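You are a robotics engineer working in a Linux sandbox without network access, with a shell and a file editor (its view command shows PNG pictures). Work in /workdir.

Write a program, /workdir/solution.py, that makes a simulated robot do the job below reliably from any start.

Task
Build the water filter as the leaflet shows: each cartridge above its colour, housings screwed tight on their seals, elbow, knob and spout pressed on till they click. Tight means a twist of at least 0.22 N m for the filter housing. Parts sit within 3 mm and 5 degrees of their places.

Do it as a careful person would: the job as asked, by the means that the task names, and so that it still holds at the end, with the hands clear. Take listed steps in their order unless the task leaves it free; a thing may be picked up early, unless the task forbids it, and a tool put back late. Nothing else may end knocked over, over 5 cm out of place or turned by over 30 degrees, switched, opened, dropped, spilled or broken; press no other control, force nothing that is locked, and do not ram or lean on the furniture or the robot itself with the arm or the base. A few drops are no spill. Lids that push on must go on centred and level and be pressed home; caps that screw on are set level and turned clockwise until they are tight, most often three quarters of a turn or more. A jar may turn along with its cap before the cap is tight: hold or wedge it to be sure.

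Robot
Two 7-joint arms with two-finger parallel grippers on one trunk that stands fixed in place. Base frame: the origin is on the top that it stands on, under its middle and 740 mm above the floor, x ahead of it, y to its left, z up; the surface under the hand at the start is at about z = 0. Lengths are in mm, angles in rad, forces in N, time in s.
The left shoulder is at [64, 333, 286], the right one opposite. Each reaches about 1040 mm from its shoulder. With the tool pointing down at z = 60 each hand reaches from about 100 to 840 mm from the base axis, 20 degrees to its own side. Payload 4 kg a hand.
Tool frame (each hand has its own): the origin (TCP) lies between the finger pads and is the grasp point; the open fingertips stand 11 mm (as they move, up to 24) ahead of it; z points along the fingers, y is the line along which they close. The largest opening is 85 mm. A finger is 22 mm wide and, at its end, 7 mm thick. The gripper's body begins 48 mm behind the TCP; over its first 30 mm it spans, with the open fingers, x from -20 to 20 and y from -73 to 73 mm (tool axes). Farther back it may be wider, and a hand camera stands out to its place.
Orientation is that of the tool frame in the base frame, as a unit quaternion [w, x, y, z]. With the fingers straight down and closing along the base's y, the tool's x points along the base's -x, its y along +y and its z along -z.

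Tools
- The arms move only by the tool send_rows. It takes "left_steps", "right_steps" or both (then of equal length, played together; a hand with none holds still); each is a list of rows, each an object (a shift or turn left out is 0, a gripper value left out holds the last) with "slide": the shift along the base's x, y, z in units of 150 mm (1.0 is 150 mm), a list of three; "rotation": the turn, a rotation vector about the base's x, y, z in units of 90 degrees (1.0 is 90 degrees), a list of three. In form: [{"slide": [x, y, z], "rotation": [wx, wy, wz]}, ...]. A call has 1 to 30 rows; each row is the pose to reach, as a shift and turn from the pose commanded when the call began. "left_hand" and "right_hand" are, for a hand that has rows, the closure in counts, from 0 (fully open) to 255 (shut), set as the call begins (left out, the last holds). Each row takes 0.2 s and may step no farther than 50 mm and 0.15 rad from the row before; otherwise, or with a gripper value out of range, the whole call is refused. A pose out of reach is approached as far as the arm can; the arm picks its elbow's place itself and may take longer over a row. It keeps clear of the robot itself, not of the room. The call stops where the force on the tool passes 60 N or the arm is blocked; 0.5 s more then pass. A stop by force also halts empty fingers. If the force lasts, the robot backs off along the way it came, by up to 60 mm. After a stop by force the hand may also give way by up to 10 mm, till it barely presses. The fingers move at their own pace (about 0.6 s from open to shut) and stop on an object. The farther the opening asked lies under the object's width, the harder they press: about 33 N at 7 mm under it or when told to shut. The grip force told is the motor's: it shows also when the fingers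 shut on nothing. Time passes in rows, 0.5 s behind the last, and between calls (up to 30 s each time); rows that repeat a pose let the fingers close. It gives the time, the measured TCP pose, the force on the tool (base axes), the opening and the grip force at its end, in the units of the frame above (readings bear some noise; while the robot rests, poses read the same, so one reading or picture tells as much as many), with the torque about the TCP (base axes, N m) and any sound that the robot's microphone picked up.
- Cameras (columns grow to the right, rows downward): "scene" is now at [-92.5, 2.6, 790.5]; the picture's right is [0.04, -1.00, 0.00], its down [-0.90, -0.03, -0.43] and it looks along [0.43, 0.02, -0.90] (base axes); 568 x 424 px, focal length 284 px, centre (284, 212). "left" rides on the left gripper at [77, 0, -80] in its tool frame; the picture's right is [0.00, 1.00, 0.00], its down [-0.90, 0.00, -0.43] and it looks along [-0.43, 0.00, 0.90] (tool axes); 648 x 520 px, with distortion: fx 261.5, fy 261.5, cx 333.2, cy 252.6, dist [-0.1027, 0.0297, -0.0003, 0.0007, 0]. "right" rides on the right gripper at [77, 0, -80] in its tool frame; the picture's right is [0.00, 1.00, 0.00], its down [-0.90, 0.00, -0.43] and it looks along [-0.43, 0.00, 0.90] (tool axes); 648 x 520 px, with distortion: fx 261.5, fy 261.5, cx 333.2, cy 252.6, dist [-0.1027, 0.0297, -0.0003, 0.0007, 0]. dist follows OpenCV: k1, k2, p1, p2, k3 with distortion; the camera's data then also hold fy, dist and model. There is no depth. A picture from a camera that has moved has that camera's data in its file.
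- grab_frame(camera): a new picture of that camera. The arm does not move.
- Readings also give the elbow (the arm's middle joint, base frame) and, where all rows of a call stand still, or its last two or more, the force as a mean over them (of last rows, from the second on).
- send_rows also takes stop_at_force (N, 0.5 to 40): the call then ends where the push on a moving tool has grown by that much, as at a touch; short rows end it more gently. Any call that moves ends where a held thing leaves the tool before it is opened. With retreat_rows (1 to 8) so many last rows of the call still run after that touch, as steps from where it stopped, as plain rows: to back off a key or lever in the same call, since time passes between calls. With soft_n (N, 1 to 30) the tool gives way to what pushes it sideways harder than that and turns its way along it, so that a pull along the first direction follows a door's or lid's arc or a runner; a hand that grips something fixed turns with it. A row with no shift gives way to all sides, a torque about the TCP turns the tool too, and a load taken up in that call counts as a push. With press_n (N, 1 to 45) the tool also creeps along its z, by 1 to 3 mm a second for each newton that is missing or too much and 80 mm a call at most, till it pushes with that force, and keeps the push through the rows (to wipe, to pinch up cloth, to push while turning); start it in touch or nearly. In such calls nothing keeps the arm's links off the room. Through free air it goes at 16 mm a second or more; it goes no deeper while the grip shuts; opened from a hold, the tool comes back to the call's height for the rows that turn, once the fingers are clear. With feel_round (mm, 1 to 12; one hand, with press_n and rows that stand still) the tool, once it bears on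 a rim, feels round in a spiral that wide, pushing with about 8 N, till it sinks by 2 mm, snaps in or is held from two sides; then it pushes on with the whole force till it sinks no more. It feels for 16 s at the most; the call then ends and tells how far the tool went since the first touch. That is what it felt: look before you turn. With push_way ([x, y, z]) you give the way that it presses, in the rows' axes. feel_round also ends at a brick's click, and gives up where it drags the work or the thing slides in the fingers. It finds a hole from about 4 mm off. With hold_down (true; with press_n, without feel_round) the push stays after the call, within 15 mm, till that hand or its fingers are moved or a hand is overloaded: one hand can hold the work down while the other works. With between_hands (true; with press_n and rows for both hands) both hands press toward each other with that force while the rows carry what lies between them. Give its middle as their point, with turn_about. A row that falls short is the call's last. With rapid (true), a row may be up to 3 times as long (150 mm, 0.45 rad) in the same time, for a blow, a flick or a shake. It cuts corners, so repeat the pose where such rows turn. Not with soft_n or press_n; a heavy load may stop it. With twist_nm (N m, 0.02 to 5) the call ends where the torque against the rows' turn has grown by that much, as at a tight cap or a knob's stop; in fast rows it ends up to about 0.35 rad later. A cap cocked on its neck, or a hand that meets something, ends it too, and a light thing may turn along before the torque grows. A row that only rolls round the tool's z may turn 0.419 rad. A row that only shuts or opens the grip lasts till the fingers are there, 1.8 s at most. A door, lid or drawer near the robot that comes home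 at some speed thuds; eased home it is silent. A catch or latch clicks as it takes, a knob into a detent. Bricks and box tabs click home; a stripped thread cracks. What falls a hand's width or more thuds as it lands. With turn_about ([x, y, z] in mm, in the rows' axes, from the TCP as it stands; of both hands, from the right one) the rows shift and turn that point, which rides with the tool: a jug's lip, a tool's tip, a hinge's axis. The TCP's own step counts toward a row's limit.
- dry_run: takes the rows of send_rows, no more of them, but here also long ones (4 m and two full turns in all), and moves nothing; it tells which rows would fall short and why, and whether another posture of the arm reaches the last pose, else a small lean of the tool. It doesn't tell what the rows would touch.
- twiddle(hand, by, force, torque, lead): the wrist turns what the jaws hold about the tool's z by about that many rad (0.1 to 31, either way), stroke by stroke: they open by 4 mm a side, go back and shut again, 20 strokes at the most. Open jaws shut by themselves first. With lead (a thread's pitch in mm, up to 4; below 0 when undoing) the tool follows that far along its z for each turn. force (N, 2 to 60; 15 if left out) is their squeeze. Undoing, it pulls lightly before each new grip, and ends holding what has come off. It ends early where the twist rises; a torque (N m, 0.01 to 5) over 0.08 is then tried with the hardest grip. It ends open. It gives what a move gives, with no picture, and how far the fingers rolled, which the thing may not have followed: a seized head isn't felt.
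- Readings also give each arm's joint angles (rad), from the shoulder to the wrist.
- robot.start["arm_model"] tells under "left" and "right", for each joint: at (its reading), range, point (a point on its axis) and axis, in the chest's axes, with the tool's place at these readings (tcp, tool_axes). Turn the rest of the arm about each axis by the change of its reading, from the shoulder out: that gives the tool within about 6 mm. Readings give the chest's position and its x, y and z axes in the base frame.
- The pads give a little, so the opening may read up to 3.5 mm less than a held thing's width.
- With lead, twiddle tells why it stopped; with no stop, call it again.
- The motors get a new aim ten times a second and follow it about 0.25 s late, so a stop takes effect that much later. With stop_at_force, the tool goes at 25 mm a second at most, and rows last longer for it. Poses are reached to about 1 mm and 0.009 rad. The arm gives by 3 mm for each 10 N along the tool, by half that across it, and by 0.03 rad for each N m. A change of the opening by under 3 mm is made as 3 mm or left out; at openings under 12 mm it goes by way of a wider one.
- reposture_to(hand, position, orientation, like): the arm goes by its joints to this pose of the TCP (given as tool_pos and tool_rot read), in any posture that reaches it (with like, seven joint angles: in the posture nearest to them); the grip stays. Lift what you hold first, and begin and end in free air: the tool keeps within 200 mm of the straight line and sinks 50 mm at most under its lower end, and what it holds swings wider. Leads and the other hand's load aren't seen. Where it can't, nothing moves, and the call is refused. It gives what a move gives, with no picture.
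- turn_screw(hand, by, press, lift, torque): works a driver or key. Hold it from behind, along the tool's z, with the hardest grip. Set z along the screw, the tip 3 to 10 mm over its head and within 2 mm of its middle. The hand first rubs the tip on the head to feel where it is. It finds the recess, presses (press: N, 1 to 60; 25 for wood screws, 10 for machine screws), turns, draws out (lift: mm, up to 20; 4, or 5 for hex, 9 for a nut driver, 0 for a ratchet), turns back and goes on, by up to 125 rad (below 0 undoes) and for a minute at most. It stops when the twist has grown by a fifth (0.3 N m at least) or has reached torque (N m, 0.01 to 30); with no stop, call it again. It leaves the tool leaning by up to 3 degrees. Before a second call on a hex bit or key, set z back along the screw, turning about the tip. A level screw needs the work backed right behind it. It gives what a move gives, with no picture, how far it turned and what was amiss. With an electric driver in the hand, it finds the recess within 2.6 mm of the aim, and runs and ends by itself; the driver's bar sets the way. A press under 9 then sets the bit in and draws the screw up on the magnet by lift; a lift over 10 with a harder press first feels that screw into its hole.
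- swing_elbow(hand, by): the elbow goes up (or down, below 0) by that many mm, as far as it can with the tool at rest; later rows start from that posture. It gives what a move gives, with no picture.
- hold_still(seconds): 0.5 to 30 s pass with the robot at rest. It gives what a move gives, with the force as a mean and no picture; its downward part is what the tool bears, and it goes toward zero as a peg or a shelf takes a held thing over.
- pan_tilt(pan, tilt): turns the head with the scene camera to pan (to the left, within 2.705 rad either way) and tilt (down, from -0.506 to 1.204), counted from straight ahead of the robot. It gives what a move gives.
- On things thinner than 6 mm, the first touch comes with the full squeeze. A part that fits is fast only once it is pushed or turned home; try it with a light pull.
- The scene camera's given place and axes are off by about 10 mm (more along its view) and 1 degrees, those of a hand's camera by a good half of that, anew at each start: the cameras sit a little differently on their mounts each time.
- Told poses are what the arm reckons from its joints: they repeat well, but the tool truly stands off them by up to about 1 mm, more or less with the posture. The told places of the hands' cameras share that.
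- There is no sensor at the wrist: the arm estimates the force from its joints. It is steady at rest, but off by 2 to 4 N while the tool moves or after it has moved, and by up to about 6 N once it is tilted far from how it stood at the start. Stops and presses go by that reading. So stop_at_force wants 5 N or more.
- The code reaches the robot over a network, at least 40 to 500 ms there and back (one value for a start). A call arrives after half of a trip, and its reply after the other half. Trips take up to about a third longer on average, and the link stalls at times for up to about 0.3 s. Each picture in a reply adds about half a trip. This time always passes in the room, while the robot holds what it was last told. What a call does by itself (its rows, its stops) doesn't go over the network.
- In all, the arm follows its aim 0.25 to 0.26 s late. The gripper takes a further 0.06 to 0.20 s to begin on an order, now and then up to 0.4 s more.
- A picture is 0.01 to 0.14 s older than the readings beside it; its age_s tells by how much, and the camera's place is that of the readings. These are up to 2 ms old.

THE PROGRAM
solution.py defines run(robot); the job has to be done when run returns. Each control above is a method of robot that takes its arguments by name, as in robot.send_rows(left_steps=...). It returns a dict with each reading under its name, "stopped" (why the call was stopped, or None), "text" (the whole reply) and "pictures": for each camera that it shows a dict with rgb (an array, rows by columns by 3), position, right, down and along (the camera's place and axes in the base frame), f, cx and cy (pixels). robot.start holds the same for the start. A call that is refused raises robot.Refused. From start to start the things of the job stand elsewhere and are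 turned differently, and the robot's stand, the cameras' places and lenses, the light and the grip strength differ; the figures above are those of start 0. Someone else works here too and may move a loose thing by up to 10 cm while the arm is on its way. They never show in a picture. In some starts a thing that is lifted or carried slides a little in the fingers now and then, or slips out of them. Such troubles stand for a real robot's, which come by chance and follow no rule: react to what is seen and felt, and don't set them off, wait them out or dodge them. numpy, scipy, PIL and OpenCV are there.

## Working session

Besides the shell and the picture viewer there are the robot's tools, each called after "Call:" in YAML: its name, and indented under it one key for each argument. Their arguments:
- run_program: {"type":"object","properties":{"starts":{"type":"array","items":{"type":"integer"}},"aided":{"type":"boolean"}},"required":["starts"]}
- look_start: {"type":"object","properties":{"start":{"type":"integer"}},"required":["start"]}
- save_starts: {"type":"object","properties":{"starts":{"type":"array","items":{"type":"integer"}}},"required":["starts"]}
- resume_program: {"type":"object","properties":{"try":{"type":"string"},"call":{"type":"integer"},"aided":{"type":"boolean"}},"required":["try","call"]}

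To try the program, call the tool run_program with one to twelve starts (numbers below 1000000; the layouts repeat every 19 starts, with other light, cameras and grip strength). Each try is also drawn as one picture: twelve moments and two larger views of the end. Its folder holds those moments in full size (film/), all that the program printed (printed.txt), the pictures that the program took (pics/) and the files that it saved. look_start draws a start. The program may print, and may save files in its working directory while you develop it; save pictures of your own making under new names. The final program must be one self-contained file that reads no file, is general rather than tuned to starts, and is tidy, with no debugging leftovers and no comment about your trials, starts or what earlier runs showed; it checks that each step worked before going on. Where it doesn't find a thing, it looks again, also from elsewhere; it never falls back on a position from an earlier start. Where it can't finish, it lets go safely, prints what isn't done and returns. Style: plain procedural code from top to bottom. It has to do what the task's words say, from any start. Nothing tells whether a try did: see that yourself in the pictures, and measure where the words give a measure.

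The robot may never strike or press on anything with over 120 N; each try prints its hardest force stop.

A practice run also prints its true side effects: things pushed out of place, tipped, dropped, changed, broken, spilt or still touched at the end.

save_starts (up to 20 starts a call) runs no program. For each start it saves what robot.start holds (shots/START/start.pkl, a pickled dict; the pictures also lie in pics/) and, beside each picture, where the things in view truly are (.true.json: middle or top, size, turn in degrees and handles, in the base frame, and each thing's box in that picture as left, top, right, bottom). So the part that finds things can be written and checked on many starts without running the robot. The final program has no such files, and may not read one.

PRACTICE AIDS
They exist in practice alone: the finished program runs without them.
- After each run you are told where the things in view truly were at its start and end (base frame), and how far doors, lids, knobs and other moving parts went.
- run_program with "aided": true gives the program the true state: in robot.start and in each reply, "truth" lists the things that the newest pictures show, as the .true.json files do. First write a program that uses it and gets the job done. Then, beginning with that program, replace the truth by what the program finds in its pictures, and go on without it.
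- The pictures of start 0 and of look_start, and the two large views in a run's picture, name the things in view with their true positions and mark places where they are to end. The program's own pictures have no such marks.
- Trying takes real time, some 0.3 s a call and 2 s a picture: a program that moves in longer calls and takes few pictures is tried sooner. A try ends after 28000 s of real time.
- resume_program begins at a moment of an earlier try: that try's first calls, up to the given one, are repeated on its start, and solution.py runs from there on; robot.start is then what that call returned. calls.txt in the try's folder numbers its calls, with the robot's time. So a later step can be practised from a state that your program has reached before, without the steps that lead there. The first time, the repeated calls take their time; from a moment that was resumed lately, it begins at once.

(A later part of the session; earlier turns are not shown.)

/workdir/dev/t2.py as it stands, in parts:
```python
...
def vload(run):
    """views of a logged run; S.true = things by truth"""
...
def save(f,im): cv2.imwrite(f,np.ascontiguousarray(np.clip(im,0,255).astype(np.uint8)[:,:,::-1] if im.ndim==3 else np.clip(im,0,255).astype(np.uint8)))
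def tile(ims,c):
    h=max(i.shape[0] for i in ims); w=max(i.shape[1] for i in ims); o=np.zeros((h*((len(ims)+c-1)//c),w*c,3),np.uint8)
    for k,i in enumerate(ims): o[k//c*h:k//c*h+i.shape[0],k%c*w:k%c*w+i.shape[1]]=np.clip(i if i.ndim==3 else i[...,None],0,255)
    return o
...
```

```bash
cd /workdir; cat dev/src/30_pictures.py dev/src/32_fit.py
```

```text
# ---------------------------------------------------------------- pictures

MOUNT = shift(77, 0, -80) @ turn("y", -25.45) @ turn("z", 90)  # a hand camera's nominal place in the tool's frame
COARSE = 3  # pixels to a cell of the picture of the robot itself


def ramp(values, low, high):
    return np.clip((values - low) / (high - low), 0, 1)


def robot_balls():
    """Spheres that fill the whole robot as it stands now."""
    balls = []
    for hand in HANDS:
        tool, points, axes = forward(hand, joints_of(hand))
        centres, radii = arm_balls(points, axes)
        own = np.vstack([hand_balls(width_of(hand)), [(0, y, -55, 13) for y in (-18, -9, 0, 9, 18)]])
        own = own[np.linalg.norm(own[:, :3] - MOUNT[:3, 3], axis=1) > own[:, 3] + 30]
        balls += [np.c_[centres[0], radii + 8], [[*points[0, 1], 75]],
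                  np.c_[place(tool_pose(hand), own[:, :3]), np.maximum(own[:, 3], 2) + 1]]
    balls.append([(60, y, z, 52) for y in (330, -330) for z in range(35, 330, 35)])
    balls.append([(0, 0, 35, 52), (0, 0, 70, 50), (52, 0, 98, 30)] + [(15 - z / 4, 0, z, 34) for z in range(100, 700, 35)])
    return np.vstack(balls)


def make_view(camera, picture):
    """A picture with its camera, and its colours as they differ from the mat's."""
    told = shift(*picture["position"])
    told[:3, :3] = Rotation.from_matrix(np.array([picture["right"], picture["down"], picture["along"]]).T).as_matrix()
    tool = tool_pose(camera) if camera in HANDS else None
    if camera in HANDS:
        told[:3, 3] = tool[:3, 3] + told[:3, :3] @ MOUNT[:3, :3].T @ MOUNT[:3, 3]
    logs = np.log(cv2.GaussianBlur(picture["rgb"].astype(np.float32), (0, 0), 0.8) + 6)
    light, red, blue = logs[..., 1], logs[..., 0] - logs[..., 1], logs[..., 2] - logs[..., 1]
    green = np.where(light > 4, -np.maximum(red, blue), -1)
    mat = green > np.percentile(green, 93) - 0.06
    S.tints[camera].append([np.median(red[mat]), np.median(blue[mat])])
    tint = np.median(S.tints[camera], 0)
    colour = np.dstack([light - np.median(light[mat]), red - tint[0], blue - tint[1]]).astype(np.float32)
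    return SimpleNamespace(camera=camera, told=told, colour=colour, rgb=picture["rgb"], tool=tool, robot=robot_balls(), shade=None,
                           focus=np.array([picture["f"], picture.get("fy", picture["f"])]),
                           centre=np.array([picture["cx"], picture["cy"]]), dist=np.array(picture.get("dist", np.zeros(5))))


def look(camera):
    return make_view(camera, S.robot.grab_frame(camera=camera)["pictures"][camera])


def eye(view):
    """The camera's pose, corrected for how it sits on its mount."""
    return view.told @ twist(S.mounts[view.camera])


def pixels(view, local):
    """Where points given in the camera's frame lie in the picture."""
    depth = np.maximum(local[..., 2], 1e-3)
    x, y = np.clip(local[..., 0] / depth, -3, 3), np.clip(local[..., 1] / depth, -3, 3)
    k1, k2, p1, p2, k3 = (float(k) for k in view.dist)
    r = x * x + y * y
    scale = 1 + r * (k1 + r * (k2 + r * k3))
    bent = [x * scale + 2 * p1 * x * y + p2 * (r + 2 * x * x), y * scale + p1 * (r + 2 * y * y) + 2 * p2 * x * y]
    return np.stack([v * float(f) + float(c) for v, f, c in zip(bent, view.focus, view.centre)], -1)


def sample(image, spots, outside=cv2.BORDER_REPLICATE):
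    flat = spots.reshape(len(spots), -1, 2).astype(np.float32)
    return cv2.remap(image, flat, None, cv2.INTER_LINEAR, borderMode=outside).reshape(spots.shape[:-1] + image.shape[2:])


def shade(view):
    """For each cell of the picture, how far the camera sees before the robot is in the way."""
    if view.shade is None:
        rows, columns = np.mgrid[:view.rgb.shape[0]:COARSE, :view.rgb.shape[1]:COARSE]
        lens = np.array([[view.focus[0], 0, view.centre[0]], [0, view.focus[1], view.centre[1]], [0, 0, 1]])
        flat = cv2.undistortPoints(np.dstack([columns, rows]).reshape(-1, 1, 2).astype(float), lens, view.dist)[:, 0]
        rays = unit(np.c_[flat, np.ones(len(flat))]).astype(np.float32)
        reach = np.full(len(rays), 5000, np.float32)
        for centre, radius in zip(place(inverse(eye(view)), view.robot[:, :3]), view.robot[:, 3]):
            limit = centre @ centre - radius ** 2
            if limit > 0 and centre[2] > -radius:
                along = rays @ centre.astype(np.float32)
                hit = np.flatnonzero(along > np.sqrt(limit))
                reach[hit] = np.minimum(reach[hit], along[hit] - np.sqrt(np.maximum(along[hit] ** 2 - limit, 0)))
        view.shade = cv2.erode(reach.reshape(rows.shape), np.ones((3, 3)))
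    return view.shade


def sight(view, points):
    """Where points lie in the picture, and whether the camera sees them past the robot."""
    local = place(inverse(eye(view)).astype(points.dtype), points)
    spots = pixels(view, local)
    reach = cv2.remap(shade(view), (spots / COARSE).reshape(len(spots), -1, 2).astype(np.float32), None, cv2.INTER_NEAREST)
    inside = ((spots > 3) & (spots < np.array(view.rgb.shape[1::-1]) - 4)).all(-1) & (local[..., 2] > 10)
    return spots, inside & (reach.reshape(inside.shape) ** 2 > (local * local).sum(-1))


# ---------------------------------------------------------------- fitting shapes to edges

CONTRAST = np.array([[1 / 3, 1 / 3, 1 / 3], [1.3, -1.3, 0], [0, -1.3, 1.3]], np.float32)
# Edges of one open finger in the tool's frame; the other finger's are their mirror images.
FINGER_EDGES = np.array([[(9.3, 42.8, 8.8), (9.3, 49.1, 8.9)], [(-7.5, 42.8, 10.7), (9.6, 42.9, 10.5)],
                         [(-11.9, 43, -25.1), (-11.7, 43.05, 9.7)], [(10.2, 49.2, 8.9), (10.3, 49.7, 2.7)],
                         [(6.2, 56.55, -9.9), (6, 56.75, -23)], [(8.15, 60.6, -33.05), (8.45, 65.4, -35.1)],
                         [(15.7, 19.1, -61.75), (16.15, 29.2, -50.1)], [(10.35, 9, -49.4), (9.85, 18.5, -49.15)],
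                         [(12.1, 72.5, -45), (13.15, 74.4, -61.1)]])


def outline(view, piece, pose):
    """Points along the outline of a convex piece, and the outline's direction at each."""
    points = place(pose, piece.points)
    local = place(inverse(eye(view)), points[:, :3])
    points, local = points[local[:, 2] > 10], local[local[:, 2] > 10]
    if len(points) < 3:
        return points[:0], points[:0]
    flat = local[:, :2] / local[:, 2:] * view.focus
    first = cv2.convexHull(flat.astype(np.float32), returnPoints=False)[:, 0]
    second = np.roll(first, -1)
    lengths = np.linalg.norm(flat[second] - flat[first], axis=1) + 1e-9
    ends = np.cumsum(lengths)
    count = int(np.clip(ends[-1] / 3, 4, 400))
    along = (np.arange(count) + 0.5) * ends[-1] / count
    k = np.searchsorted(ends, along)
    a, b, share = first[k], second[k], 1 - (ends[k] - along) / lengths[k]
    share = share * local[a, 2] / (share * local[a, 2] + (1 - share) * local[b, 2])
    tangents = unit(points[b] - points[a])
    keep = np.abs(tangents @ (pose @ piece.pose)[:3, 2]) >= (0.9 if piece.link else 0)
    piece.dev = a[keep], b[keep], share[keep]
    return (points[a] + (points[b] - points[a]) * share[:, None])[keep], tangents[keep]


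def covered(view, points, owners, kind, pose, skip):
    """Which points on a thing are hidden from the camera by its other pieces or by other things."""
    hidden = np.zeros(len(points), bool)
    rays = unit(eye(view)[:3, 3] - points)
    others = [(other.kind, other.pose) for other in S.things if other is not skip and other.pose is not None]
    for number, (other, at) in enumerate([(kind, pose)] + others):
        for index, piece in enumerate(SHAPES[other]):
            middle, size = (at @ piece.pose)[:3, 3], np.linalg.norm(piece.half)
            nearest = ((middle - points) * rays).sum(1)
            test = (np.linalg.norm(points + rays * np.maximum(nearest, 0)[:, None] - middle, axis=1) < size + 1) & ~hidden
            test &= (owners != index) | (number > 0)
            if test.any():
                steps = np.maximum(nearest[test, None] + np.linspace(-size, size, 16 if size < 60 else 90), 2)
                depth = depth_field(piece, at, points[test, None] + rays[test, None] * steps[..., None])
                hidden[test] = depth.min(1) < (0.3 if number else -0.2)
    return hidden


def search_edges(view, points, tangents, reach):
    """For points on expected edges: how far off the picture's edges lie, how strong they are, and the change
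    of that distance as the points move."""
    to_camera = inverse(eye(view))
    spots, *moved = (pixels(view, place(to_camera, points + 0.01 * step)) for step in (0, tangents, *np.eye(3)))
    along = unit(moved[0] - spots)
    normals = np.c_[along[:, 1], -along[:, 0]]
    slopes = np.stack([((other - spots) * normals).sum(1) / 0.01 for other in moved[1:]], 1)
    steps = np.arange(-reach - 1.5, reach + 1.6, 0.5)
    image = view.rgb.astype(np.float32)
    profile = sum(sample(image, (spots + k * along)[:, None] + steps[:, None] * normals[:, None]) for k in (-1, 0, 1)) / 3
    rise, steps = np.linalg.norm((profile[:, 4:] - profile[:, :-4]) @ CONTRAST.T, axis=2), steps[2:-2]
    peaks = (rise[:, 1:-1] >= rise[:, :-2]) & (rise[:, 1:-1] > rise[:, 2:])
    k = np.argmax(peaks * np.sqrt(rise[:, 1:-1]) * np.exp(-0.5 * (steps[1:-1] / reach) ** 2), 1) + 1
    a, b, c = (rise[np.arange(len(k)), k + d] for d in (-1, 0, 1))
    offsets = steps[k] + 0.25 * np.clip((a - c) / np.minimum(a - 2 * b + c, -1e-6), -2, 2)
    return SimpleNamespace(points=points, spots=spots, normals=normals, slopes=slopes, offsets=offsets,
                           weights=ramp(b, 7, 20) * peaks.any(1))


def edges_of(view, thing, pose, reach):
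    """The picture's edges near those parts of a thing's outline that the camera should see, or None."""
    lines = [outline(view, piece, pose) for piece in SHAPES[thing.kind] + RIMS.get(thing.kind, [])]
    points, tangents = (np.vstack(v) for v in zip(*lines))
    owners = np.repeat(np.arange(len(lines)), [len(line[0]) for line in lines])
    seen = sight(view, points)[1] if len(points) else np.zeros(0, bool)
    if seen.any():
        seen[seen] = ~covered(view, points[seen], owners[seen], thing.kind, pose, thing)
    S.dev_seen = seen
    return search_edges(view, points[seen], tangents[seen], reach) if seen.sum() > 3 else None


def motion_slopes(edges, frame):
    """The change of the edges' distances with a twist of the thing in this frame."""
    slopes, points = edges.slopes @ frame[:3, :3], place(inverse(frame), edges.points)
    return np.c_[slopes, np.cross(points, slopes) / 100]


def robust_step(slopes, offsets, weights, now, spread, tolerance):
    """The step that best explains the offsets, with outliers played down and with the unknowns held near zero."""
    step, stiffness = np.zeros(len(now)), 1 / np.square(spread)
    for _ in range(4):
        trust = weights / (1 + ((offsets - slopes @ step) / tolerance) ** 2) ** 2
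        step = np.linalg.solve(slopes.T @ (slopes * trust[:, None]) + np.diag(stiffness),
                               slopes.T @ (offsets * trust) - stiffness * now)
    return step


def middle_of(kind, pose):
    points = place(pose, np.vstack([piece.points for piece in SHAPES[kind]]))
    return (points.min(0) + points.max(0)) / 2


def fit(views, thing, pose, spread, reaches=(5, 4, 3, 2, 2), frame=None):
    """Moves a thing from this pose, as freely as the spread allows, onto its edges in the views.

    Gives the new pose and the share of its outline that lies on edges.
    """
    frame = shift(*middle_of(thing.kind, pose)) if frame is None else frame
    change, share = np.zeros(6), 0.0
    for reach in reaches:
        now = frame @ twist(change) @ inverse(frame) @ pose
        found = [edges for edges in (edges_of(view, thing, now, reach) for view in views) if edges]
        if not found:
            break
        slopes = np.vstack([motion_slopes(edges, frame @ shift(*change[:3])) for edges in found])
        offsets, weights = (np.concatenate(v) for v in zip(*[(edges.offsets, edges.weights) for edges in found]))
        step = robust_step(slopes, offsets, weights, change, spread, 0.4 + reach / 2)
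        change = change + step
        share = (weights * (np.abs(offsets - slopes @ step) < 1.2)).sum() / max(len(weights), 15)
    return frame @ twist(change) @ inverse(frame) @ pose, share


def finger_edges(view):
    """Points along the open fingers' edges as the camera's mount is told to be, and the edges' directions."""
    lines = np.vstack([FINGER_EDGES, FINGER_EDGES[:, ::-1] * [1, -1, 1]])
    shares = [(line, k) for line in lines for k in np.arange(0.7, np.linalg.norm(line[1] - line[0]), 1.4)]
    tangents = np.array([unit(line[1] - line[0]) for line, _ in shares])
    points = np.array([line[0] for line, _ in shares]) + tangents * np.array([[k] for _, k in shares])
    tool = view.told @ inverse(MOUNT)
    return place(tool, points), tangents @ tool[:3, :3].T


def find_fingers(views):
    """A first guess of how a hand's camera sits on its mount, from where its pictures show the open fingers."""
    view = views[0]
    light = np.mean([np.clip(other.colour[..., 0], -1.5, -0.3) for other in views], 0)
    light = cv2.GaussianBlur(light.astype(np.float32), (0, 0), 2)
    points, tangents = (v[::2] for v in finger_edges(view))
    normals = search_edges(view, points, tangents, 1).normals
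    steps = np.arange(-21, 21.1, 1.5)
    shifts = np.stack(np.meshgrid(steps[4:-4], steps[4:-4], steps), -1).reshape(-1, 3)
    spots = pixels(view, place(inverse(view.told), points) - shifts[:, None])
    score = ((sample(light, spots + 3 * normals) - sample(light, spots - 3 * normals)) * (spots[..., 1] < len(light) - 3)).sum(1)
    S.mounts[view.camera] = np.r_[shifts[np.argmax(score)], 0, 0, 0]


def calibrate(views, things, reaches):
    """Fits the cameras' mounts, and the places of things that stand flat on the table, to all views at once."""
    cameras = list(S.mounts)
    spread = np.r_[np.tile([8, 8, 8, 1.5, 1.5, 1.5], len(cameras)), np.tile([50, 50, 0.001, 0.001, 0.001, 30], len(things))]
    for reach in reaches:
        slopes, offsets, weights = [], [], []
        for view in views:
            found = [(len(cameras) + k, edges_of(view, thing, thing.pose, reach)) for k, thing in enumerate(things)]
            if view.camera in HANDS:
                points, tangents = finger_edges(view)
                found.append((None, search_edges(view, points, tangents, reach)))
                found[-1][1].weights *= 0.3 * (found[-1][1].spots[:, 1] < len(view.rgb) - 5)
            for k, edges in found:
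                if edges:
                    rows = np.zeros((len(edges.offsets), len(cameras) + len(things), 6))
                    rows[:, cameras.index(view.camera)] = -motion_slopes(edges, eye(view))
                    if k:
                        rows[:, k] = motion_slopes(edges, things[k - len(cameras)].pose)
                    slopes.append(rows.reshape(len(rows), -1))
                    offsets.append(edges.offsets)
                    weights.append(edges.weights)
        now = np.r_[np.ravel([S.mounts[camera] for camera in cameras]), np.zeros(6 * len(things))]
        steps = robust_step(np.vstack(slopes), np.concatenate(offsets), np.concatenate(weights), now, spread, 0.4 + reach / 2)
        steps = steps.reshape(-1, 6)
        for camera, step in zip(cameras, steps):
            S.mounts[camera] = S.mounts[camera] + step
        for thing, step in zip(things, steps[len(cameras):]):
            thing.pose = thing.pose @ twist(step)
    for view in views:
        view.shade = None
```

```bash
cd /workdir; cat dev/src/40_plan.py; cat dev/mk.sh dev/aid.py dev/wrap.py dev/t1.py dev/t2.py dev/sf.py dev/e6.py
```

```text
# ---------------------------------------------------------------- choosing grips

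ROUND = ("seal", "cartridge", "housing", "knob")
RISE = {"seal": 35, "cartridge": 40, "housing": 105, "knob": 35, "elbow": 35, "spout": 35}  # start of the way down
STEEPEST = {"seal": 0, "cartridge": 55, "housing": 0, "knob": 20, "elbow": 0, "spout": 75}  # tilt of the last grip
LYING = {"cartridge": (40, 16.3, 0), "housing": (46, 26, 1.9), "knob": (11.5, 13.2, 0),  # middle, its height, pitch
         "elbow": (21, 8.5, 0), "spout": (60, 9.4, 4)}
# Ways to take a part: the point on it (x, z), its width there, how far that point lies from the pads' middle
# and from their tips, the fingers' tilts from its axis, the hand's turns round its axis, and a cost.
ALL_ROUND, ACROSS, ASKEW = tuple(range(0, 360, 30)), (90, 270), (75, 105, 255, 285)
TAKES = {
    "seal": [((0, 2.5), 5, 0, 2.2, (0,), ALL_ROUND, 0)],
    "cartridge": [((0, 68), 33, 0, 14, (0, 20), ALL_ROUND, 0), ((0, 60), 33, 0, 10, (40, 55, 70, 90), ALL_ROUND, 0)],
    "housing": [((0, 76), 49, 0, 13, (0,), ALL_ROUND, 0), ((0, 62), 49, 0, 12, (35, 45, 60, 75), ALL_ROUND + ASKEW, 0),
                ((0, 48), 49, 0, 13, (90,), ALL_ROUND + ASKEW, 0)],
    "knob": [((0, 14), 26, 0, 8, (0, 20), ALL_ROUND, 0), ((0, 13), 26, 2, 5, (45, 60), ALL_ROUND, 0.5),
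             ((0, 12), 26, 0, 8, (90,), ALL_ROUND, 1)],
    "elbow": [((8.75, 32.5), 34.5, 0, 12, (0,), ACROSS, 0), ((0, 30), 17, 0, 10, (0,), (0, 180), 0.5),
              ((8.75, 32.5), 34.5, 6, 4.5, (45, 65), ACROSS, 0), ((8.75, 32.5), 34.5, 0, 6.5, (90,), ACROSS, 0)],
    "spout": [((0, 28), 22, 4, 5.5, (45,), ACROSS, 0), ((0, 28), 22, 2, 5.5, (60,), ACROSS, 0),
              ((0, 28), 22, 0, 6.5, (75,), ACROSS, 0), ((0, 28), 22, 0, 9, (90,), ACROSS, 0),
              ((0, 30), 22, 0, 8, (50, 70), (0, 30, 60, 120, 150, 210, 240, 300, 330), 1)],
}


def grip_families(kind):
    """Lists of grips; those in one list differ only by a turn round a round part's axis."""
    families = []
    for (x, z), width, aside, bite, tilts, turns, cost in TAKES[kind]:
        for tilt in tilts:
            for flip in (0, 180) if tilt or kind == "seal" else (0,):
                hold = (shift(y=22.5 if kind == "seal" else 0) @ turn("y", 180 - tilt)
                        @ shift(aside, 0, bite - tip_reach(width)) @ turn("z", flip))
                grips = [SimpleNamespace(tool=shift(x, 0, z) @ turn("z", a) @ hold, width=width, tilt=tilt,
                                         cost=cost + tilt / 45) for a in turns]
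                families += [grips] if kind in ROUND else [[grip] for grip in grips]
    return sorted(families, key=lambda grips: grips[0].cost)


def back(tools, distance):
    return tools @ shift(z=-distance)


def grip_gap(hand, thing, tools, width, opening):
    """The least gap round the hand as it comes to these poses, or leaves them, with that opening."""
    if thing.kind == "seal":
        tools = shift(z=5) @ tools
    wide, shut = hand_balls(opening), finger_balls(width)
    floor = np.minimum(*[(place(tools, balls[:, :3])[..., 2] - balls[:, 3]).min(-1) for balls in (wide, shut)])
    gap = np.where(floor > 1, FAR, -1.0)
    for distance in (0, 20, 45):
        alive = np.flatnonzero(gap > 0)
        if len(alive):
            centres = place(back(tools[alive], distance), wide[:, :3])
            gap[alive] = np.minimum.reduce([gap[alive], room_gap(centres, wide[:, 3], thing, table=False),
                                            trunk_gap(centres, wide[:, 3], BESIDE[hand])])
    return gap


def choose_pick(hand, thing, pose, grips):
    """The best of these grips on a part that rests at this pose."""
    tools = pose @ np.array([grip.tool for grip in grips])
    width, lying = grips[0].width, abs(pose[2, 2]) < 0.7
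    allowed = (tools[:, 2, 2] < 0.1) & (np.abs(tools[:, 2, 1]) < (0.3 if lying else 0.2))
    costs, openings = np.full(len(grips), np.inf), np.zeros(len(grips))
    for spare, extra in ((13, 0),) if thing.kind == "seal" else ((24, 0), (15, 0.5), (9, 1.5)):
        if allowed.any():
            gap = np.full(len(grips), -1.0)
            gap[allowed] = grip_gap(hand, thing, tools[allowed], width, width + spare)
            cost = np.where(gap > 1.5, extra + 0.3 * np.maximum(10 - gap, 0) + 3 * np.abs(tools[:, 2, 1]), np.inf)
            openings[cost < costs] = width + spare
            costs = np.minimum(costs, cost)
    clear = np.flatnonzero(np.isfinite(costs))
    found = len(clear) and best_posture(hand, [[back(t, 50), t, shift(z=50) @ t] for t in tools[clear]], costs[clear])
    if not found:
        return None
    best = clear[found[0]]
    return SimpleNamespace(hand=hand, grip=grips[best], tool=tools[best], opening=openings[best], joints=found[1],
                           cost=found[2] + grips[best].cost)


def choose_put(hand, thing, in_hand, width, targets, costs):
    """The best of these target poses for a part that the hand holds in this way."""
    tools = np.array(targets) @ inverse(in_hand)
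    gap = np.full(len(tools), -1.0)
    allowed = tools[:, 2, 2] < 0.1
    if allowed.any():
        gap[allowed] = grip_gap(hand, thing, tools[allowed], width, width + 9)
    clear = np.flatnonzero(gap > 1.5)
    ways = [[shift(z=RISE[thing.kind]) @ t, t, back(t, 50)] for t in tools[clear]]
    found = len(clear) and best_posture(hand, ways, np.array(costs)[clear] + 0.3 * np.maximum(10 - gap[clear], 0))
    if not found:
        return None
    best = clear[found[0]]
    return SimpleNamespace(index=best, target=targets[best], joints=found[1], cost=found[2])


def choose_move(thing, pose, targets, costs=None, hands=HANDS, steepest=90):
    """The cheapest way for one hand to take a part from this pose to one of the targets."""
    costs = np.zeros(len(targets)) if costs is None else costs
    best = None
    for grips in grip_families(thing.kind):
        if grips[0].tilt > steepest or best and grips[0].cost + 1.5 > best.cost:
            continue
        for hand in hands:
            pick = choose_pick(hand, thing, pose, grips)
            put = pick and choose_put(hand, thing, inverse(pick.grip.tool), pick.grip.width, targets, costs)
            if put and (not best or pick.cost + put.cost < best.cost):
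                best = SimpleNamespace(pick=pick, put=put, cost=pick.cost + put.cost)
    return best


def turned_round(pose, step=30):
    return [pose @ turn("z", a) for a in range(0, 360, step)]


def free_spots(thing, count=3):
    """Places on the table, apart from each other, with room all round and in easy reach."""
    x, y = (v.ravel() for v in np.meshgrid(np.arange(130, 520, 15.0), S.base.pose[1, 3] + np.arange(-400, 360, 15.0)))
    room = np.full(len(x), np.inf)
    for z in (5, 40, 110):
        centres = np.c_[x, y, np.full(len(x), z)][:, None]
        gaps = [np.minimum(room_gap(centres, r, thing, table=False), trunk_gap(centres, r + 40)) for r in (0, FAR)]
        room = np.minimum(room, np.where(gaps[0] < FAR, gaps[0], FAR + gaps[1]))
    reach = np.array([np.hypot(x - 60, y - side) for side in (330, -330)])
    score = (room - 0.15 * np.maximum(reach - 620, 0).sum(0) - 0.2 * np.maximum(330 - reach, 0).sum(0)
             - 0.02 * np.linalg.norm(np.c_[x, y] - S.base.pose[:2, 3], axis=1))
    score[room < 45] = -np.inf
    spots = []
    while len(spots) < count and np.isfinite(score.max()):
        best = np.argmax(score)
        spots.append(shift(x[best], y[best]))
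        score[np.hypot(x - x[best], y - y[best]) < 110] = -np.inf
    return spots


def lying(kind, side=1):
    """How a part lies on the table, with its middle over the origin and its top end towards x."""
    middle, height, pitch = LYING[kind]
    return shift(z=height) @ turn("y", 90 + pitch) @ turn("z", 90 * side) @ shift(z=-middle)


def rests(thing):
    """Where a part can be left between two grips: upright places, then lying ones. Each is a list of like poses."""
    spots = free_spots(thing)
    if thing.kind in ROUND:
        upright = [turned_round(spot) for spot in spots]
    else:
        taken = [other.pose[:3, 3] for other in S.things if other.pose is not None and other is not thing]
        stands = [S.board.pose @ shift(0, y, STAND_TOP - STEM_LENGTH) for y in STANDS]
        upright = [[pose] for stand in stands for pose in turned_round(stand, 45)
                   if all(np.linalg.norm(stand[:3, 3] - point) > 15 for point in taken)]
    flat = [] if thing.kind == "seal" else [pose @ lying(thing.kind) for spot in spots for pose in turned_round(spot, 45)]
    return upright, [[pose @ turn("z", a) for a in ((0, 180) if thing.kind in ROUND else (0,))] for pose in flat]


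def plan_next_move(thing, goals):
    """The first move on the cheapest way to one of the goals, by way of up to three resting places."""
    best = choose_move(thing, thing.pose, goals, steepest=STEEPEST[thing.kind])
    if best:
        best.last = True
    upright, flat = rests(thing)
    targets, costs, steepest = goals, np.zeros(len(goals)), STEEPEST[thing.kind]
    for level, places in enumerate((upright + flat * (thing.kind not in ROUND), flat, upright + flat), 1):
        if best and best.cost < 9 * level + 3:
            break
        onward = []
        for poses in sorted(places, key=lambda poses: S.dice.random())[:24]:
            move = len(onward) < 6 and choose_move(thing, poses[0], targets, costs, steepest=steepest)
            if move:
                onward.append((poses, move.cost + 5))
        if not onward:
            continue
        targets = [pose for poses, _ in onward for pose in poses]
        costs, steepest = np.array([cost for poses, cost in onward for _ in poses]), 90
        move = choose_move(thing, thing.pose, targets, costs)
        if move and (not best or move.cost < best.cost):
            move.last, best = False, move
    if not best:
        raise Setback(f"no grip found for the {thing.name}")
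    return best


#!/bin/bash
# usage: mk.sh exp.py  -> solution.py = sources + dev helpers + experiment
cd /workdir; cat dev/src/*.py dev/aid.py dev/wrap.py $1 > solution.py
cat >> solution.py <<'X'

def run(robot):
    robot=Rec(robot)
    try: exp(robot)
    finally: robot.dump()
X
# dev helpers: world from truth
np.set_printoptions(precision=2,suppress=True,linewidth=170)
DOWNP=turn('y',180)
def boot(robot):
    S.robot=robot; S.read=dict(robot.start); S.dice=np.random.default_rng(0)
    model=robot.start.get('arm_model') or __import__('pickle').load(open('/workdir/shots/0/start.pkl','rb'))['arm_model']
    S.arms={h:learn_arm(model[h],np.array([0,0,285.8])) for h in HANDS}
    S.held={h:None for h in HANDS}; S.things=[]; S.furniture=[]; S.clutter=None; S.wall=430; S.limbs=(None,None)
def truth_things(tr):
    out=[]
    for t in tr:
        n=t['name']; c=np.array(t['centre']); yaw=t['yaw']; k=None
        if n=='filter base': k,p='base',shift(c[0],c[1])@turn('z',yaw+90)
        elif n=='seal board': k,p='board',shift(c[0],c[1])@turn('z',yaw+90)
        elif n=='housing seal': k,p='seal',shift(c[0],c[1],t['foot_top_z'][0])
        elif n.endswith(' cartridge') and 'tap' not in n: k,p='cartridge',shift(c[0],c[1],t['foot_top_z'][0])
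        elif n=='valve knob': k,p='knob',shift(c[0],c[1],t['foot_top_z'][0])
        elif n=='filter housing':
            a=np.radians(yaw); b=np.radians(t['tilt']); ax=np.array([np.cos(a)*np.sin(b),np.sin(a)*np.sin(b),np.cos(b)]); k,p='housing',frame_along(c-46*ax,ax)
        elif n=='inlet elbow': k,p='elbow',shift(c[0],c[1],8.5)@turn('z',yaw)@turn('x',90)@shift(-8.75,0,-21)
        elif n=='swivel spout': k,p='spout',shift(c[0],c[1],9)@turn('z',yaw+77)@turn('x',93)@shift(-22,0,-65)
        elif n=='filter leaflet': S.furniture=[block((0,-210,0),(100,210,310),shift(c[0],c[1])@turn('z',yaw+90)@shift(-96)@turn('y',25))]
        if k: out.append(SimpleNamespace(kind=k,name=n,pose=p,in_hand=None))
    return out
def truth_world(robot):
    S.things=truth_things(robot.start['truth']); S.base=get('filter base')[0]; S.board=get('seal board')[0]; S.wall=S.base.pose[1,3]+430
def get(n): return [t for t in S.things if n in t.name]
def snap(h):
    r=call('grab_frame',camera=h); return r
def tell(r,h,tag=''):
    print(tag,'t',S.read['clock'],'p',S.read[h+'_tool_pos'],'F',S.read[h+'_contact_force'],'T',S.read[h+'_torque'],'w',S.read[h+'_grip_width'],S.read[h+'_grip_force'],'|',r['stopped'],'|',r['text'].split('clock:')[0].strip(),[ (k,v) for k,v in r.items() if 'sound' in k or 'heard' in k])
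def tr(r,n): return [(t['centre'],t['yaw'],t['tilt'],t['foot_top_z']) for t in r['truth'] if n in t['name']]
def top(p,z,yaw=0): return shift(p[0],p[1],z)@turn('z',yaw)@DOWNP
def tpose(r,t):
    c=[u for u in truth_things(r['truth']) if u.name==t.name]
    return c
def tru(h,n): return tr(snap(h),n)
def do_pick(t,p):
    h=p.hand; set_width(h,p.opening); travel(h,p.joints,back(p.tool,50)); glide(h,p.tool,10)
    tell(set_width(h,0),h,'grip'); t.in_hand=inverse(tool_pose(h))@t.pose; t.pose=None; S.held[h]=t
    glide(h,shift(z=60)@p.tool,10); print(tru(h,t.name))
def do_hover(t,h,put):
    tool=put.target@inverse(t.in_hand); travel(h,put.joints,shift(z=RISE[t.kind])@tool); print('hover',tru(h,t.name)); return tool
def do_release(t,h,target,w):
    set_width(h,w); t.pose=target; S.held[h]=None; glide(h,back(tool_pose(h),50),10); print('released',tru(h,t.name))
def show(m): print('plan',m.pick.hand,'tilt',m.pick.grip.tilt,'z',m.pick.tool[:3,2],'x',m.pick.tool[:3,0],'open',m.pick.opening,'cost',round(m.pick.cost,1),round(m.put.cost,1),'put z',(m.put.target@m.pick.grip.tool)[:3,2]) if m else print('no plan')
def refresh(cams=('scene','left','right')):
    for c in cams:
        for u in truth_things(snap(c)['truth']):
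            cand=[t for t in S.things if t.name==u.name and t.pose is not None]
            if not cand: continue
            d=[np.linalg.norm(t.pose[:3,3]-u.pose[:3,3]) for t in cand]
            if len(cand)==1 or min(d)<40: cand[int(np.argmin(d))].pose=u.pose
def start_truth(n):
    import json
    tr={}
    for c in ('scene','left','right'):
        for t in json.load(open(f'/workdir/shots/{n}/pics/000_{c}.true.json'))['things']: tr[(t['name'],tuple(t['centre']))]=t
    S.things=truth_things(list(tr.values())); S.base=get('filter base')[0]; S.board=get('seal board')[0]; S.wall=S.base.pose[1,3]+430
def stage(t,goals):
    while True:
        t0=time.time(); m=plan_next_move(t,goals); show(m); print('took',round(time.time()-t0,1),m.last,m.put.target[:3,3],m.put.target[:3,2]); h=m.pick.hand
        do_pick(t,m.pick); tool=do_hover(t,h,m.put)
        if m.last: return h,tool,m
        glide(h,shift(z=18)@tool,10); tell(glide(h,shift(z=-4)@tool,2,stop_at_force=8),h,'down'); print(tru(h,t.name))
        if S.read[h+'_tool_pos'][2]>tool[2,3]+5: tell(send(h,stand_still(10),press_n=12,feel_round=5,push_way=[0,0,-1]),h,'feel'); print(tru(h,t.name))
        do_release(t,h,m.put.target,m.pick.grip.width+12)
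        if t.kind in ROUND: refresh([h])
def setup(robot):
    boot(robot); start_truth(0); B=S.base.pose
    for i,t in enumerate(sorted(get('housing seal'),key=lambda t:-t.pose[1,3])): t.pose=B@shift(0,NECKS[i],DECK)
    for i,n in enumerate(('sediment','carbon','mineral')): get(n)[0].pose=B@shift(0,NECKS[i],DECK)
    return B
import pickle, time
class Rec:
    def __init__(s,robot,pics=True):
        s._r=robot; s.start=robot.start; s.Refused=robot.Refused; s.log=[dict(name='start',args={},out=robot.start)]; s.t0=time.time()
    def __getattr__(s,n):
        f=getattr(s._r,n)
        def g(**k):
            t=time.time()
            try: r=f(**k)
            except s.Refused as e:
                s.log.append(dict(name=n,args=k,out=None,err=str(e))); raise
            s.log.append(dict(name=n,args=k,out=r,dt=time.time()-t)); return r
        return g
    def dump(s): pickle.dump(s.log,open('log.pkl','wb')); print('real time',round(time.time()-s.t0))
import glob,pickle,time,json,sys
src=''.join(open(f).read() for f in sorted(glob.glob('/workdir/dev/src/*.py')))+open('/workdir/dev/aid.py').read()
exec(src)
class R: pass
def load(n):
    r=R(); r.start=pickle.load(open(f'/workdir/shots/{n}/start.pkl','rb'))
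    tr={}
    for c in ('scene','left','right'):
        for t in json.load(open(f'/workdir/shots/{n}/pics/000_{c}.true.json'))['things']: tr[(t['name'],tuple(t['centre']))]=t
    r.start['truth']=list(tr.values()); boot(r); truth_world(r); return r
exec(open('/workdir/dev/t1.py').read())
SURV=['023_start0','023_start3']+[f'024_start{s}' for s in (1,2,4,9,10,12,14,17)]
def vload(run):
    """views of a logged run; S.true = things by truth"""
    L=pickle.load(open(f'/workdir/runs/{run}/log.pkl','rb')); r=R(); r.start=L[0]['out']; boot(r)
    S.tints={c:[] for c in ('scene',*HANDS)}; S.mounts={c:np.zeros(6) for c in ('scene',*HANDS)}
    V=[]; tr={}
    for l in L:
        o=l['out']
        if not o: continue
        if l['name']!='grab_frame': S.read.update({k:v for k,v in o.items() if k!='pictures'})
        for t in o.get('truth') or []:
            if not any(u['name']==t['name'] and np.linalg.norm(np.subtract(u['centre'],t['centre']))<4 for u in tr.values()): tr[len(tr)]=t
        for c,p in (o.get('pictures') or {}).items(): V.append(make_view(c,p)); V[-1].truth=o.get('truth')
    S.raw=list(tr.values()); S.true=truth_things(S.raw)
    return V
def save(f,im): cv2.imwrite(f,np.ascontiguousarray(np.clip(im,0,255).astype(np.uint8)[:,:,::-1] if im.ndim==3 else np.clip(im,0,255).astype(np.uint8)))
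def tile(ims,c):
    h=max(i.shape[0] for i in ims); w=max(i.shape[1] for i in ims); o=np.zeros((h*((len(ims)+c-1)//c),w*c,3),np.uint8)
    for k,i in enumerate(ims): o[k//c*h:k//c*h+i.shape[0],k%c*w:k%c*w+i.shape[1]]=np.clip(i if i.ndim==3 else i[...,None],0,255)
    return o
def overlay(v,things,scale=3,reach=2,crop=True,pad=20):
    im=cv2.resize(v.rgb,None,fx=scale,fy=scale,interpolation=cv2.INTER_CUBIC); al=[]
    for t in things:
        e=edges_of(v,t,t.pose,reach)
        if e:
            al.append(e.spots)
            for u,n,o,w in zip(e.spots,e.normals,e.offsets,e.weights):
                cv2.circle(im,tuple(int(round(x)) for x in (u+.5)*scale-.5),1,(255,0,0) if w>.5 and abs(o)<1.2 else (255,255,0),-1)
    if crop and al:
        al=np.vstack(al); a=np.maximum((al.min(0)-pad)*scale,0).astype(int); b=((al.max(0)+pad)*scale).astype(int); im=im[a[1]:b[1],a[0]:b[0]]
    return im
def tget(k): return [t for t in S.true if t.kind==k]
# shape fitting (dev): joint GN over shape params, finger edges, mounts, poses
exec(open('/workdir/dev/t2.py').read())
def shape_fit(RUNS,G,build,kinds,free,reaches,fingers=False,mounts=True,spreads=None,prior=3.):
    global FINGER_EDGES
    G0=dict(G); F0=FINGER_EDGES.copy()
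    for reach in reaches:
        D={}
        def allp(): return {k:[p.points.copy() for p in SHAPES[k]+RIMS.get(k,[])] for k in kinds}
        dP=[]
        for f in free: build({**G,f:G[f]+.01}); dP.append(allp())
        build(G); P=allp()
        dP={k:[np.stack([(d[k][i]-P[k][i])/.01 for d in dP],1) for i in range(len(P[k]))] for k in kinds}
        nf=FINGER_EDGES.size; ng=len(free)+nf; H=np.zeros((ng,ng)); g=np.zeros(ng); back_=[]; allr=[]
        for R_ in RUNS:
            S.mounts=R_.mounts; S.things=R_.things; T=[t for t in R_.things if t.kind in kinds]; n=12+6*len(T)
            J=[];o=[];w=[]
            for v in R_.V:
                ci=HANDS.index(v.camera)
                for k,t in enumerate(T):
                    e=edges_of(v,t,t.pose,reach)
                    if not e: continue
                    seen=S.dev_seen; pcs=SHAPES[t.kind]+RIMS.get(t.kind,[])
                    if (place(inverse(eye(v))@t.pose,np.vstack([p.points for p in pcs]))[:,2]<=10).any(): continue
                    d=np.vstack([dP[t.kind][i][p.dev[0]]*(1-p.dev[2][:,None,None])+dP[t.kind][i][p.dev[1]]*p.dev[2][:,None,None] for i,p in enumerate(pcs)])[seen]
                    r=np.zeros((len(d),ng+n)); r[:,:len(free)]=np.einsum('nfk,nk->nf',d,e.slopes@t.pose[:3,:3])
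                    r[:,ng+6*ci:ng+6*ci+6]=-motion_slopes(e,eye(v)); r[:,ng+12+6*k:ng+18+6*k]=motion_slopes(e,shift(*middle_of(t.kind,t.pose)))
                    J.append(r);o.append(e.offsets);w.append(e.weights); allr.append((t.kind,e.offsets[e.weights>.5]))
                if fingers:
                    p0,t0=finger_edges(v); e=search_edges(v,p0,t0,reach); tool=v.told@inverse(MOUNT)
                    lines=[(i,s) for s in (1,-1) for i in range(len(FINGER_EDGES))]; r=np.zeros((len(p0),ng+n)); j=0
                    for i,s in lines:
                        Ln=np.linalg.norm(FINGER_EDGES[i,1]-FINGER_EDGES[i,0]); lam=np.arange(.7,Ln,1.4)/Ln; lam=lam if s>0 else 1-lam
                        sl=(e.slopes[j:j+len(lam)]@tool[:3,:3])*[1,s,1]; c=len(free)+6*i
                        r[j:j+len(lam),c:c+3]=sl*(1-lam[:,None]); r[j:j+len(lam),c+3:c+6]=sl*lam[:,None]; j+=len(lam)
                    r[:,ng+6*ci:ng+6*ci+6]=-motion_slopes(e,eye(v))
                    J.append(r);o.append(e.offsets);w.append(e.weights*.3*(e.spots[:,1]<515)); allr.append(('fing',e.offsets[w[-1]>.15]))
            J=np.vstack(J);o=np.concatenate(o);w=np.concatenate(w)/(1+(o/(.4+reach/2))**2)**2
            A=J.T@(J*w[:,None]); b=J.T@(o*w)
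            sp=np.r_[np.tile([8,8,8,1.5,1.5,1.5] if mounts else [1e-3]*6,2),np.concatenate([spreads(t) for t in T])]
            A[ng:,ng:]+=np.diag(1/sp**2); b[ng:ng+12]-=np.r_[R_.mounts['left'],R_.mounts['right']]/sp[:12]**2*mounts
            K=np.linalg.inv(A[ng:,ng:]); H+=A[:ng,:ng]-A[:ng,ng:]@K@A[ng:,:ng]; g+=b[:ng]-A[:ng,ng:]@K@b[ng:]
            back_.append((R_,T,K,A[ng:,:ng],b[ng:]))
        pw=np.r_[np.full(len(free),1/prior**2),np.full(nf,2. if fingers is True else 1e6)]
        d=np.linalg.solve(H+np.diag(pw),g-pw*np.r_[[G[f]-G0[f] for f in free],(FINGER_EDGES-F0).ravel()])
        for f,x in zip(free,d): G[f]+=x
        FINGER_EDGES=FINGER_EDGES+d[len(free):].reshape(FINGER_EDGES.shape)
        for R_,T,K,B,b in back_:
            x=(K@(b-B@d)).reshape(-1,6)
            for h,m in zip(HANDS,x): R_.mounts[h]=R_.mounts[h]+m
            for t,m in zip(T,x[2:]): f=shift(*middle_of(t.kind,t.pose)); t.pose=f@twist(m)@inverse(f)@t.pose
        build(G)
        print(reach,{k:round(float(np.median(abs(np.concatenate([r for kk,r in allr if kk==k])))),3) for k in {k for k,_ in allr}},{f:round(float(G[f]),1) for f in free},flush=True)
def runs_of(names):
    out=[]
    for run in names:
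        V=vload(run); V=[v for v in V[3:] if v.camera in HANDS]
        for h in HANDS: find_fingers([v for v in V if v.camera==h])
        calibrate(V,[],(5,3,2))
        for t in S.true: t.true=t.pose.copy()
        out.append(SimpleNamespace(name=run,V=V,mounts=S.mounts,things=S.true,raw=S.raw))
    return out
MOUNT = shift(77, 0, -80) @ turn("y", -25.45) @ turn("z", 90)
def views_of(target, distance, leans, yaws):
    return [shift(*target) @ turn('z', a) @ turn('y', 180 - lean) @ shift(-77, 0, 80 - distance) for lean in leans for a in yaws]
def exp(robot):
    boot(robot)
    import json
    n=robot.start.get('truth')
    reach=max(forward('left',joints_of('left'))[1][0,:,1].max()+60, tool_pose('left')[1,3]+85)
    S.wall=max(455,reach)
    S.furniture=[block((-100,-900,0),(900,900,140)),block((0,-900,0),(400,900,330),shift(360)@turn('y',25)),block((660,-900,0),(900,900,1200))]
    for h in HANDS: park(h)
    print('parked',S.read['clock'],[tool_pose(h)[:3,3] for h in HANDS])
    tr=[]
    for pan in (-0.1,0.55):
        call('pan_tilt',pan=pan,tilt=1.15); tr+=snap('scene')['truth']
    b=[t['centre'] for t in robot.start['truth'] if t['name']=='filter base']
    b=b[0] if b else np.mean([t['centre'] for t in tr if t['name']=='housing seal'],0)+[110,20,0]
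    bx,by=b[:2]
    S.wall=by+430
    S.furniture=[block((-100,-900,0),(900,900,140)),block((0,-900,0),(400,900,330),shift(bx+80)@turn('y',25)),block((bx+390,-900,0),(900,900,1200))]
    for h,ys in (('right',(-330,-110)),('left',(110,300))):
        xs=[130,(130+bx+70)/2,bx+70]
        for y in ys:
            for i,x in enumerate(xs):
                yaws=np.arange(0,360,30); want=180*(i==1)
                cost=[0.02*abs((a-want+180)%360-180)+2*abs(np.sin(np.radians(a)))+lean*.1 for lean in (0,20) for a in yaws]
                t0=time.time()
                k=go_to_one_of(h,views_of((x,by+y,0),390,(0,20),yaws),cost)
                if k is not None: snap(h)
                print(h,x,y,k,S.read['clock'],round(time.time()-t0,1))
            xs=xs[::-1]
        # front face of the base
        k=go_to_one_of(h,[shift(bx-45,by+(-60 if h=='right' else 60),15)@turn('y',-lean)@turn('z',a)@turn('y',180)@shift(-77,0,80-d) for lean in (35,25) for d in (300,) for a in range(0,360,90)],[0,2,0,2,1,3,1,3])
        print('front',k)
        if k is not None: snap(h)
```

```bash
cd /workdir; ls runs/023_start0 runs/023_start0/pics | head -60; cat > /tmp/a.py <<'E'
exec(open('/workdir/dev/t2.py').read())
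ims=[]
for run in ['023_start0','024_start1','024_start4','024_start12']:
    V=vload(run)
    sc=[v for v in V if v.camera=='scene']
    ims+= [sc[0].rgb, sc[1].rgb, sc[2].rgb]
save('/tmp/o.png',tile(ims,3))
E
python /tmp/a.py
```

```text
runs/023_start0:
calls.txt
film
film.png
log.pkl
pics
printed.txt
solution.py

runs/023_start0/pics:
000_left.json
000_left.png
000_right.json
000_right.png
000_scene.json
000_scene.png
006_scene.json
006_scene.png
008_scene.json
008_scene.png
011_right.json
011_right.png
015_right.json
015_right.png
018_right.json
018_right.png
020_right.json
020_right.png
023_right.json
023_right.png
026_right.json
026_right.png
028_right.json
028_right.png
037_left.json
037_left.png
040_left.json
040_left.png
043_left.json
043_left.png
050_left.json
050_left.png
058_left.json
058_left.png
061_left.json
061_left.png
065_left.json
065_left.png
```

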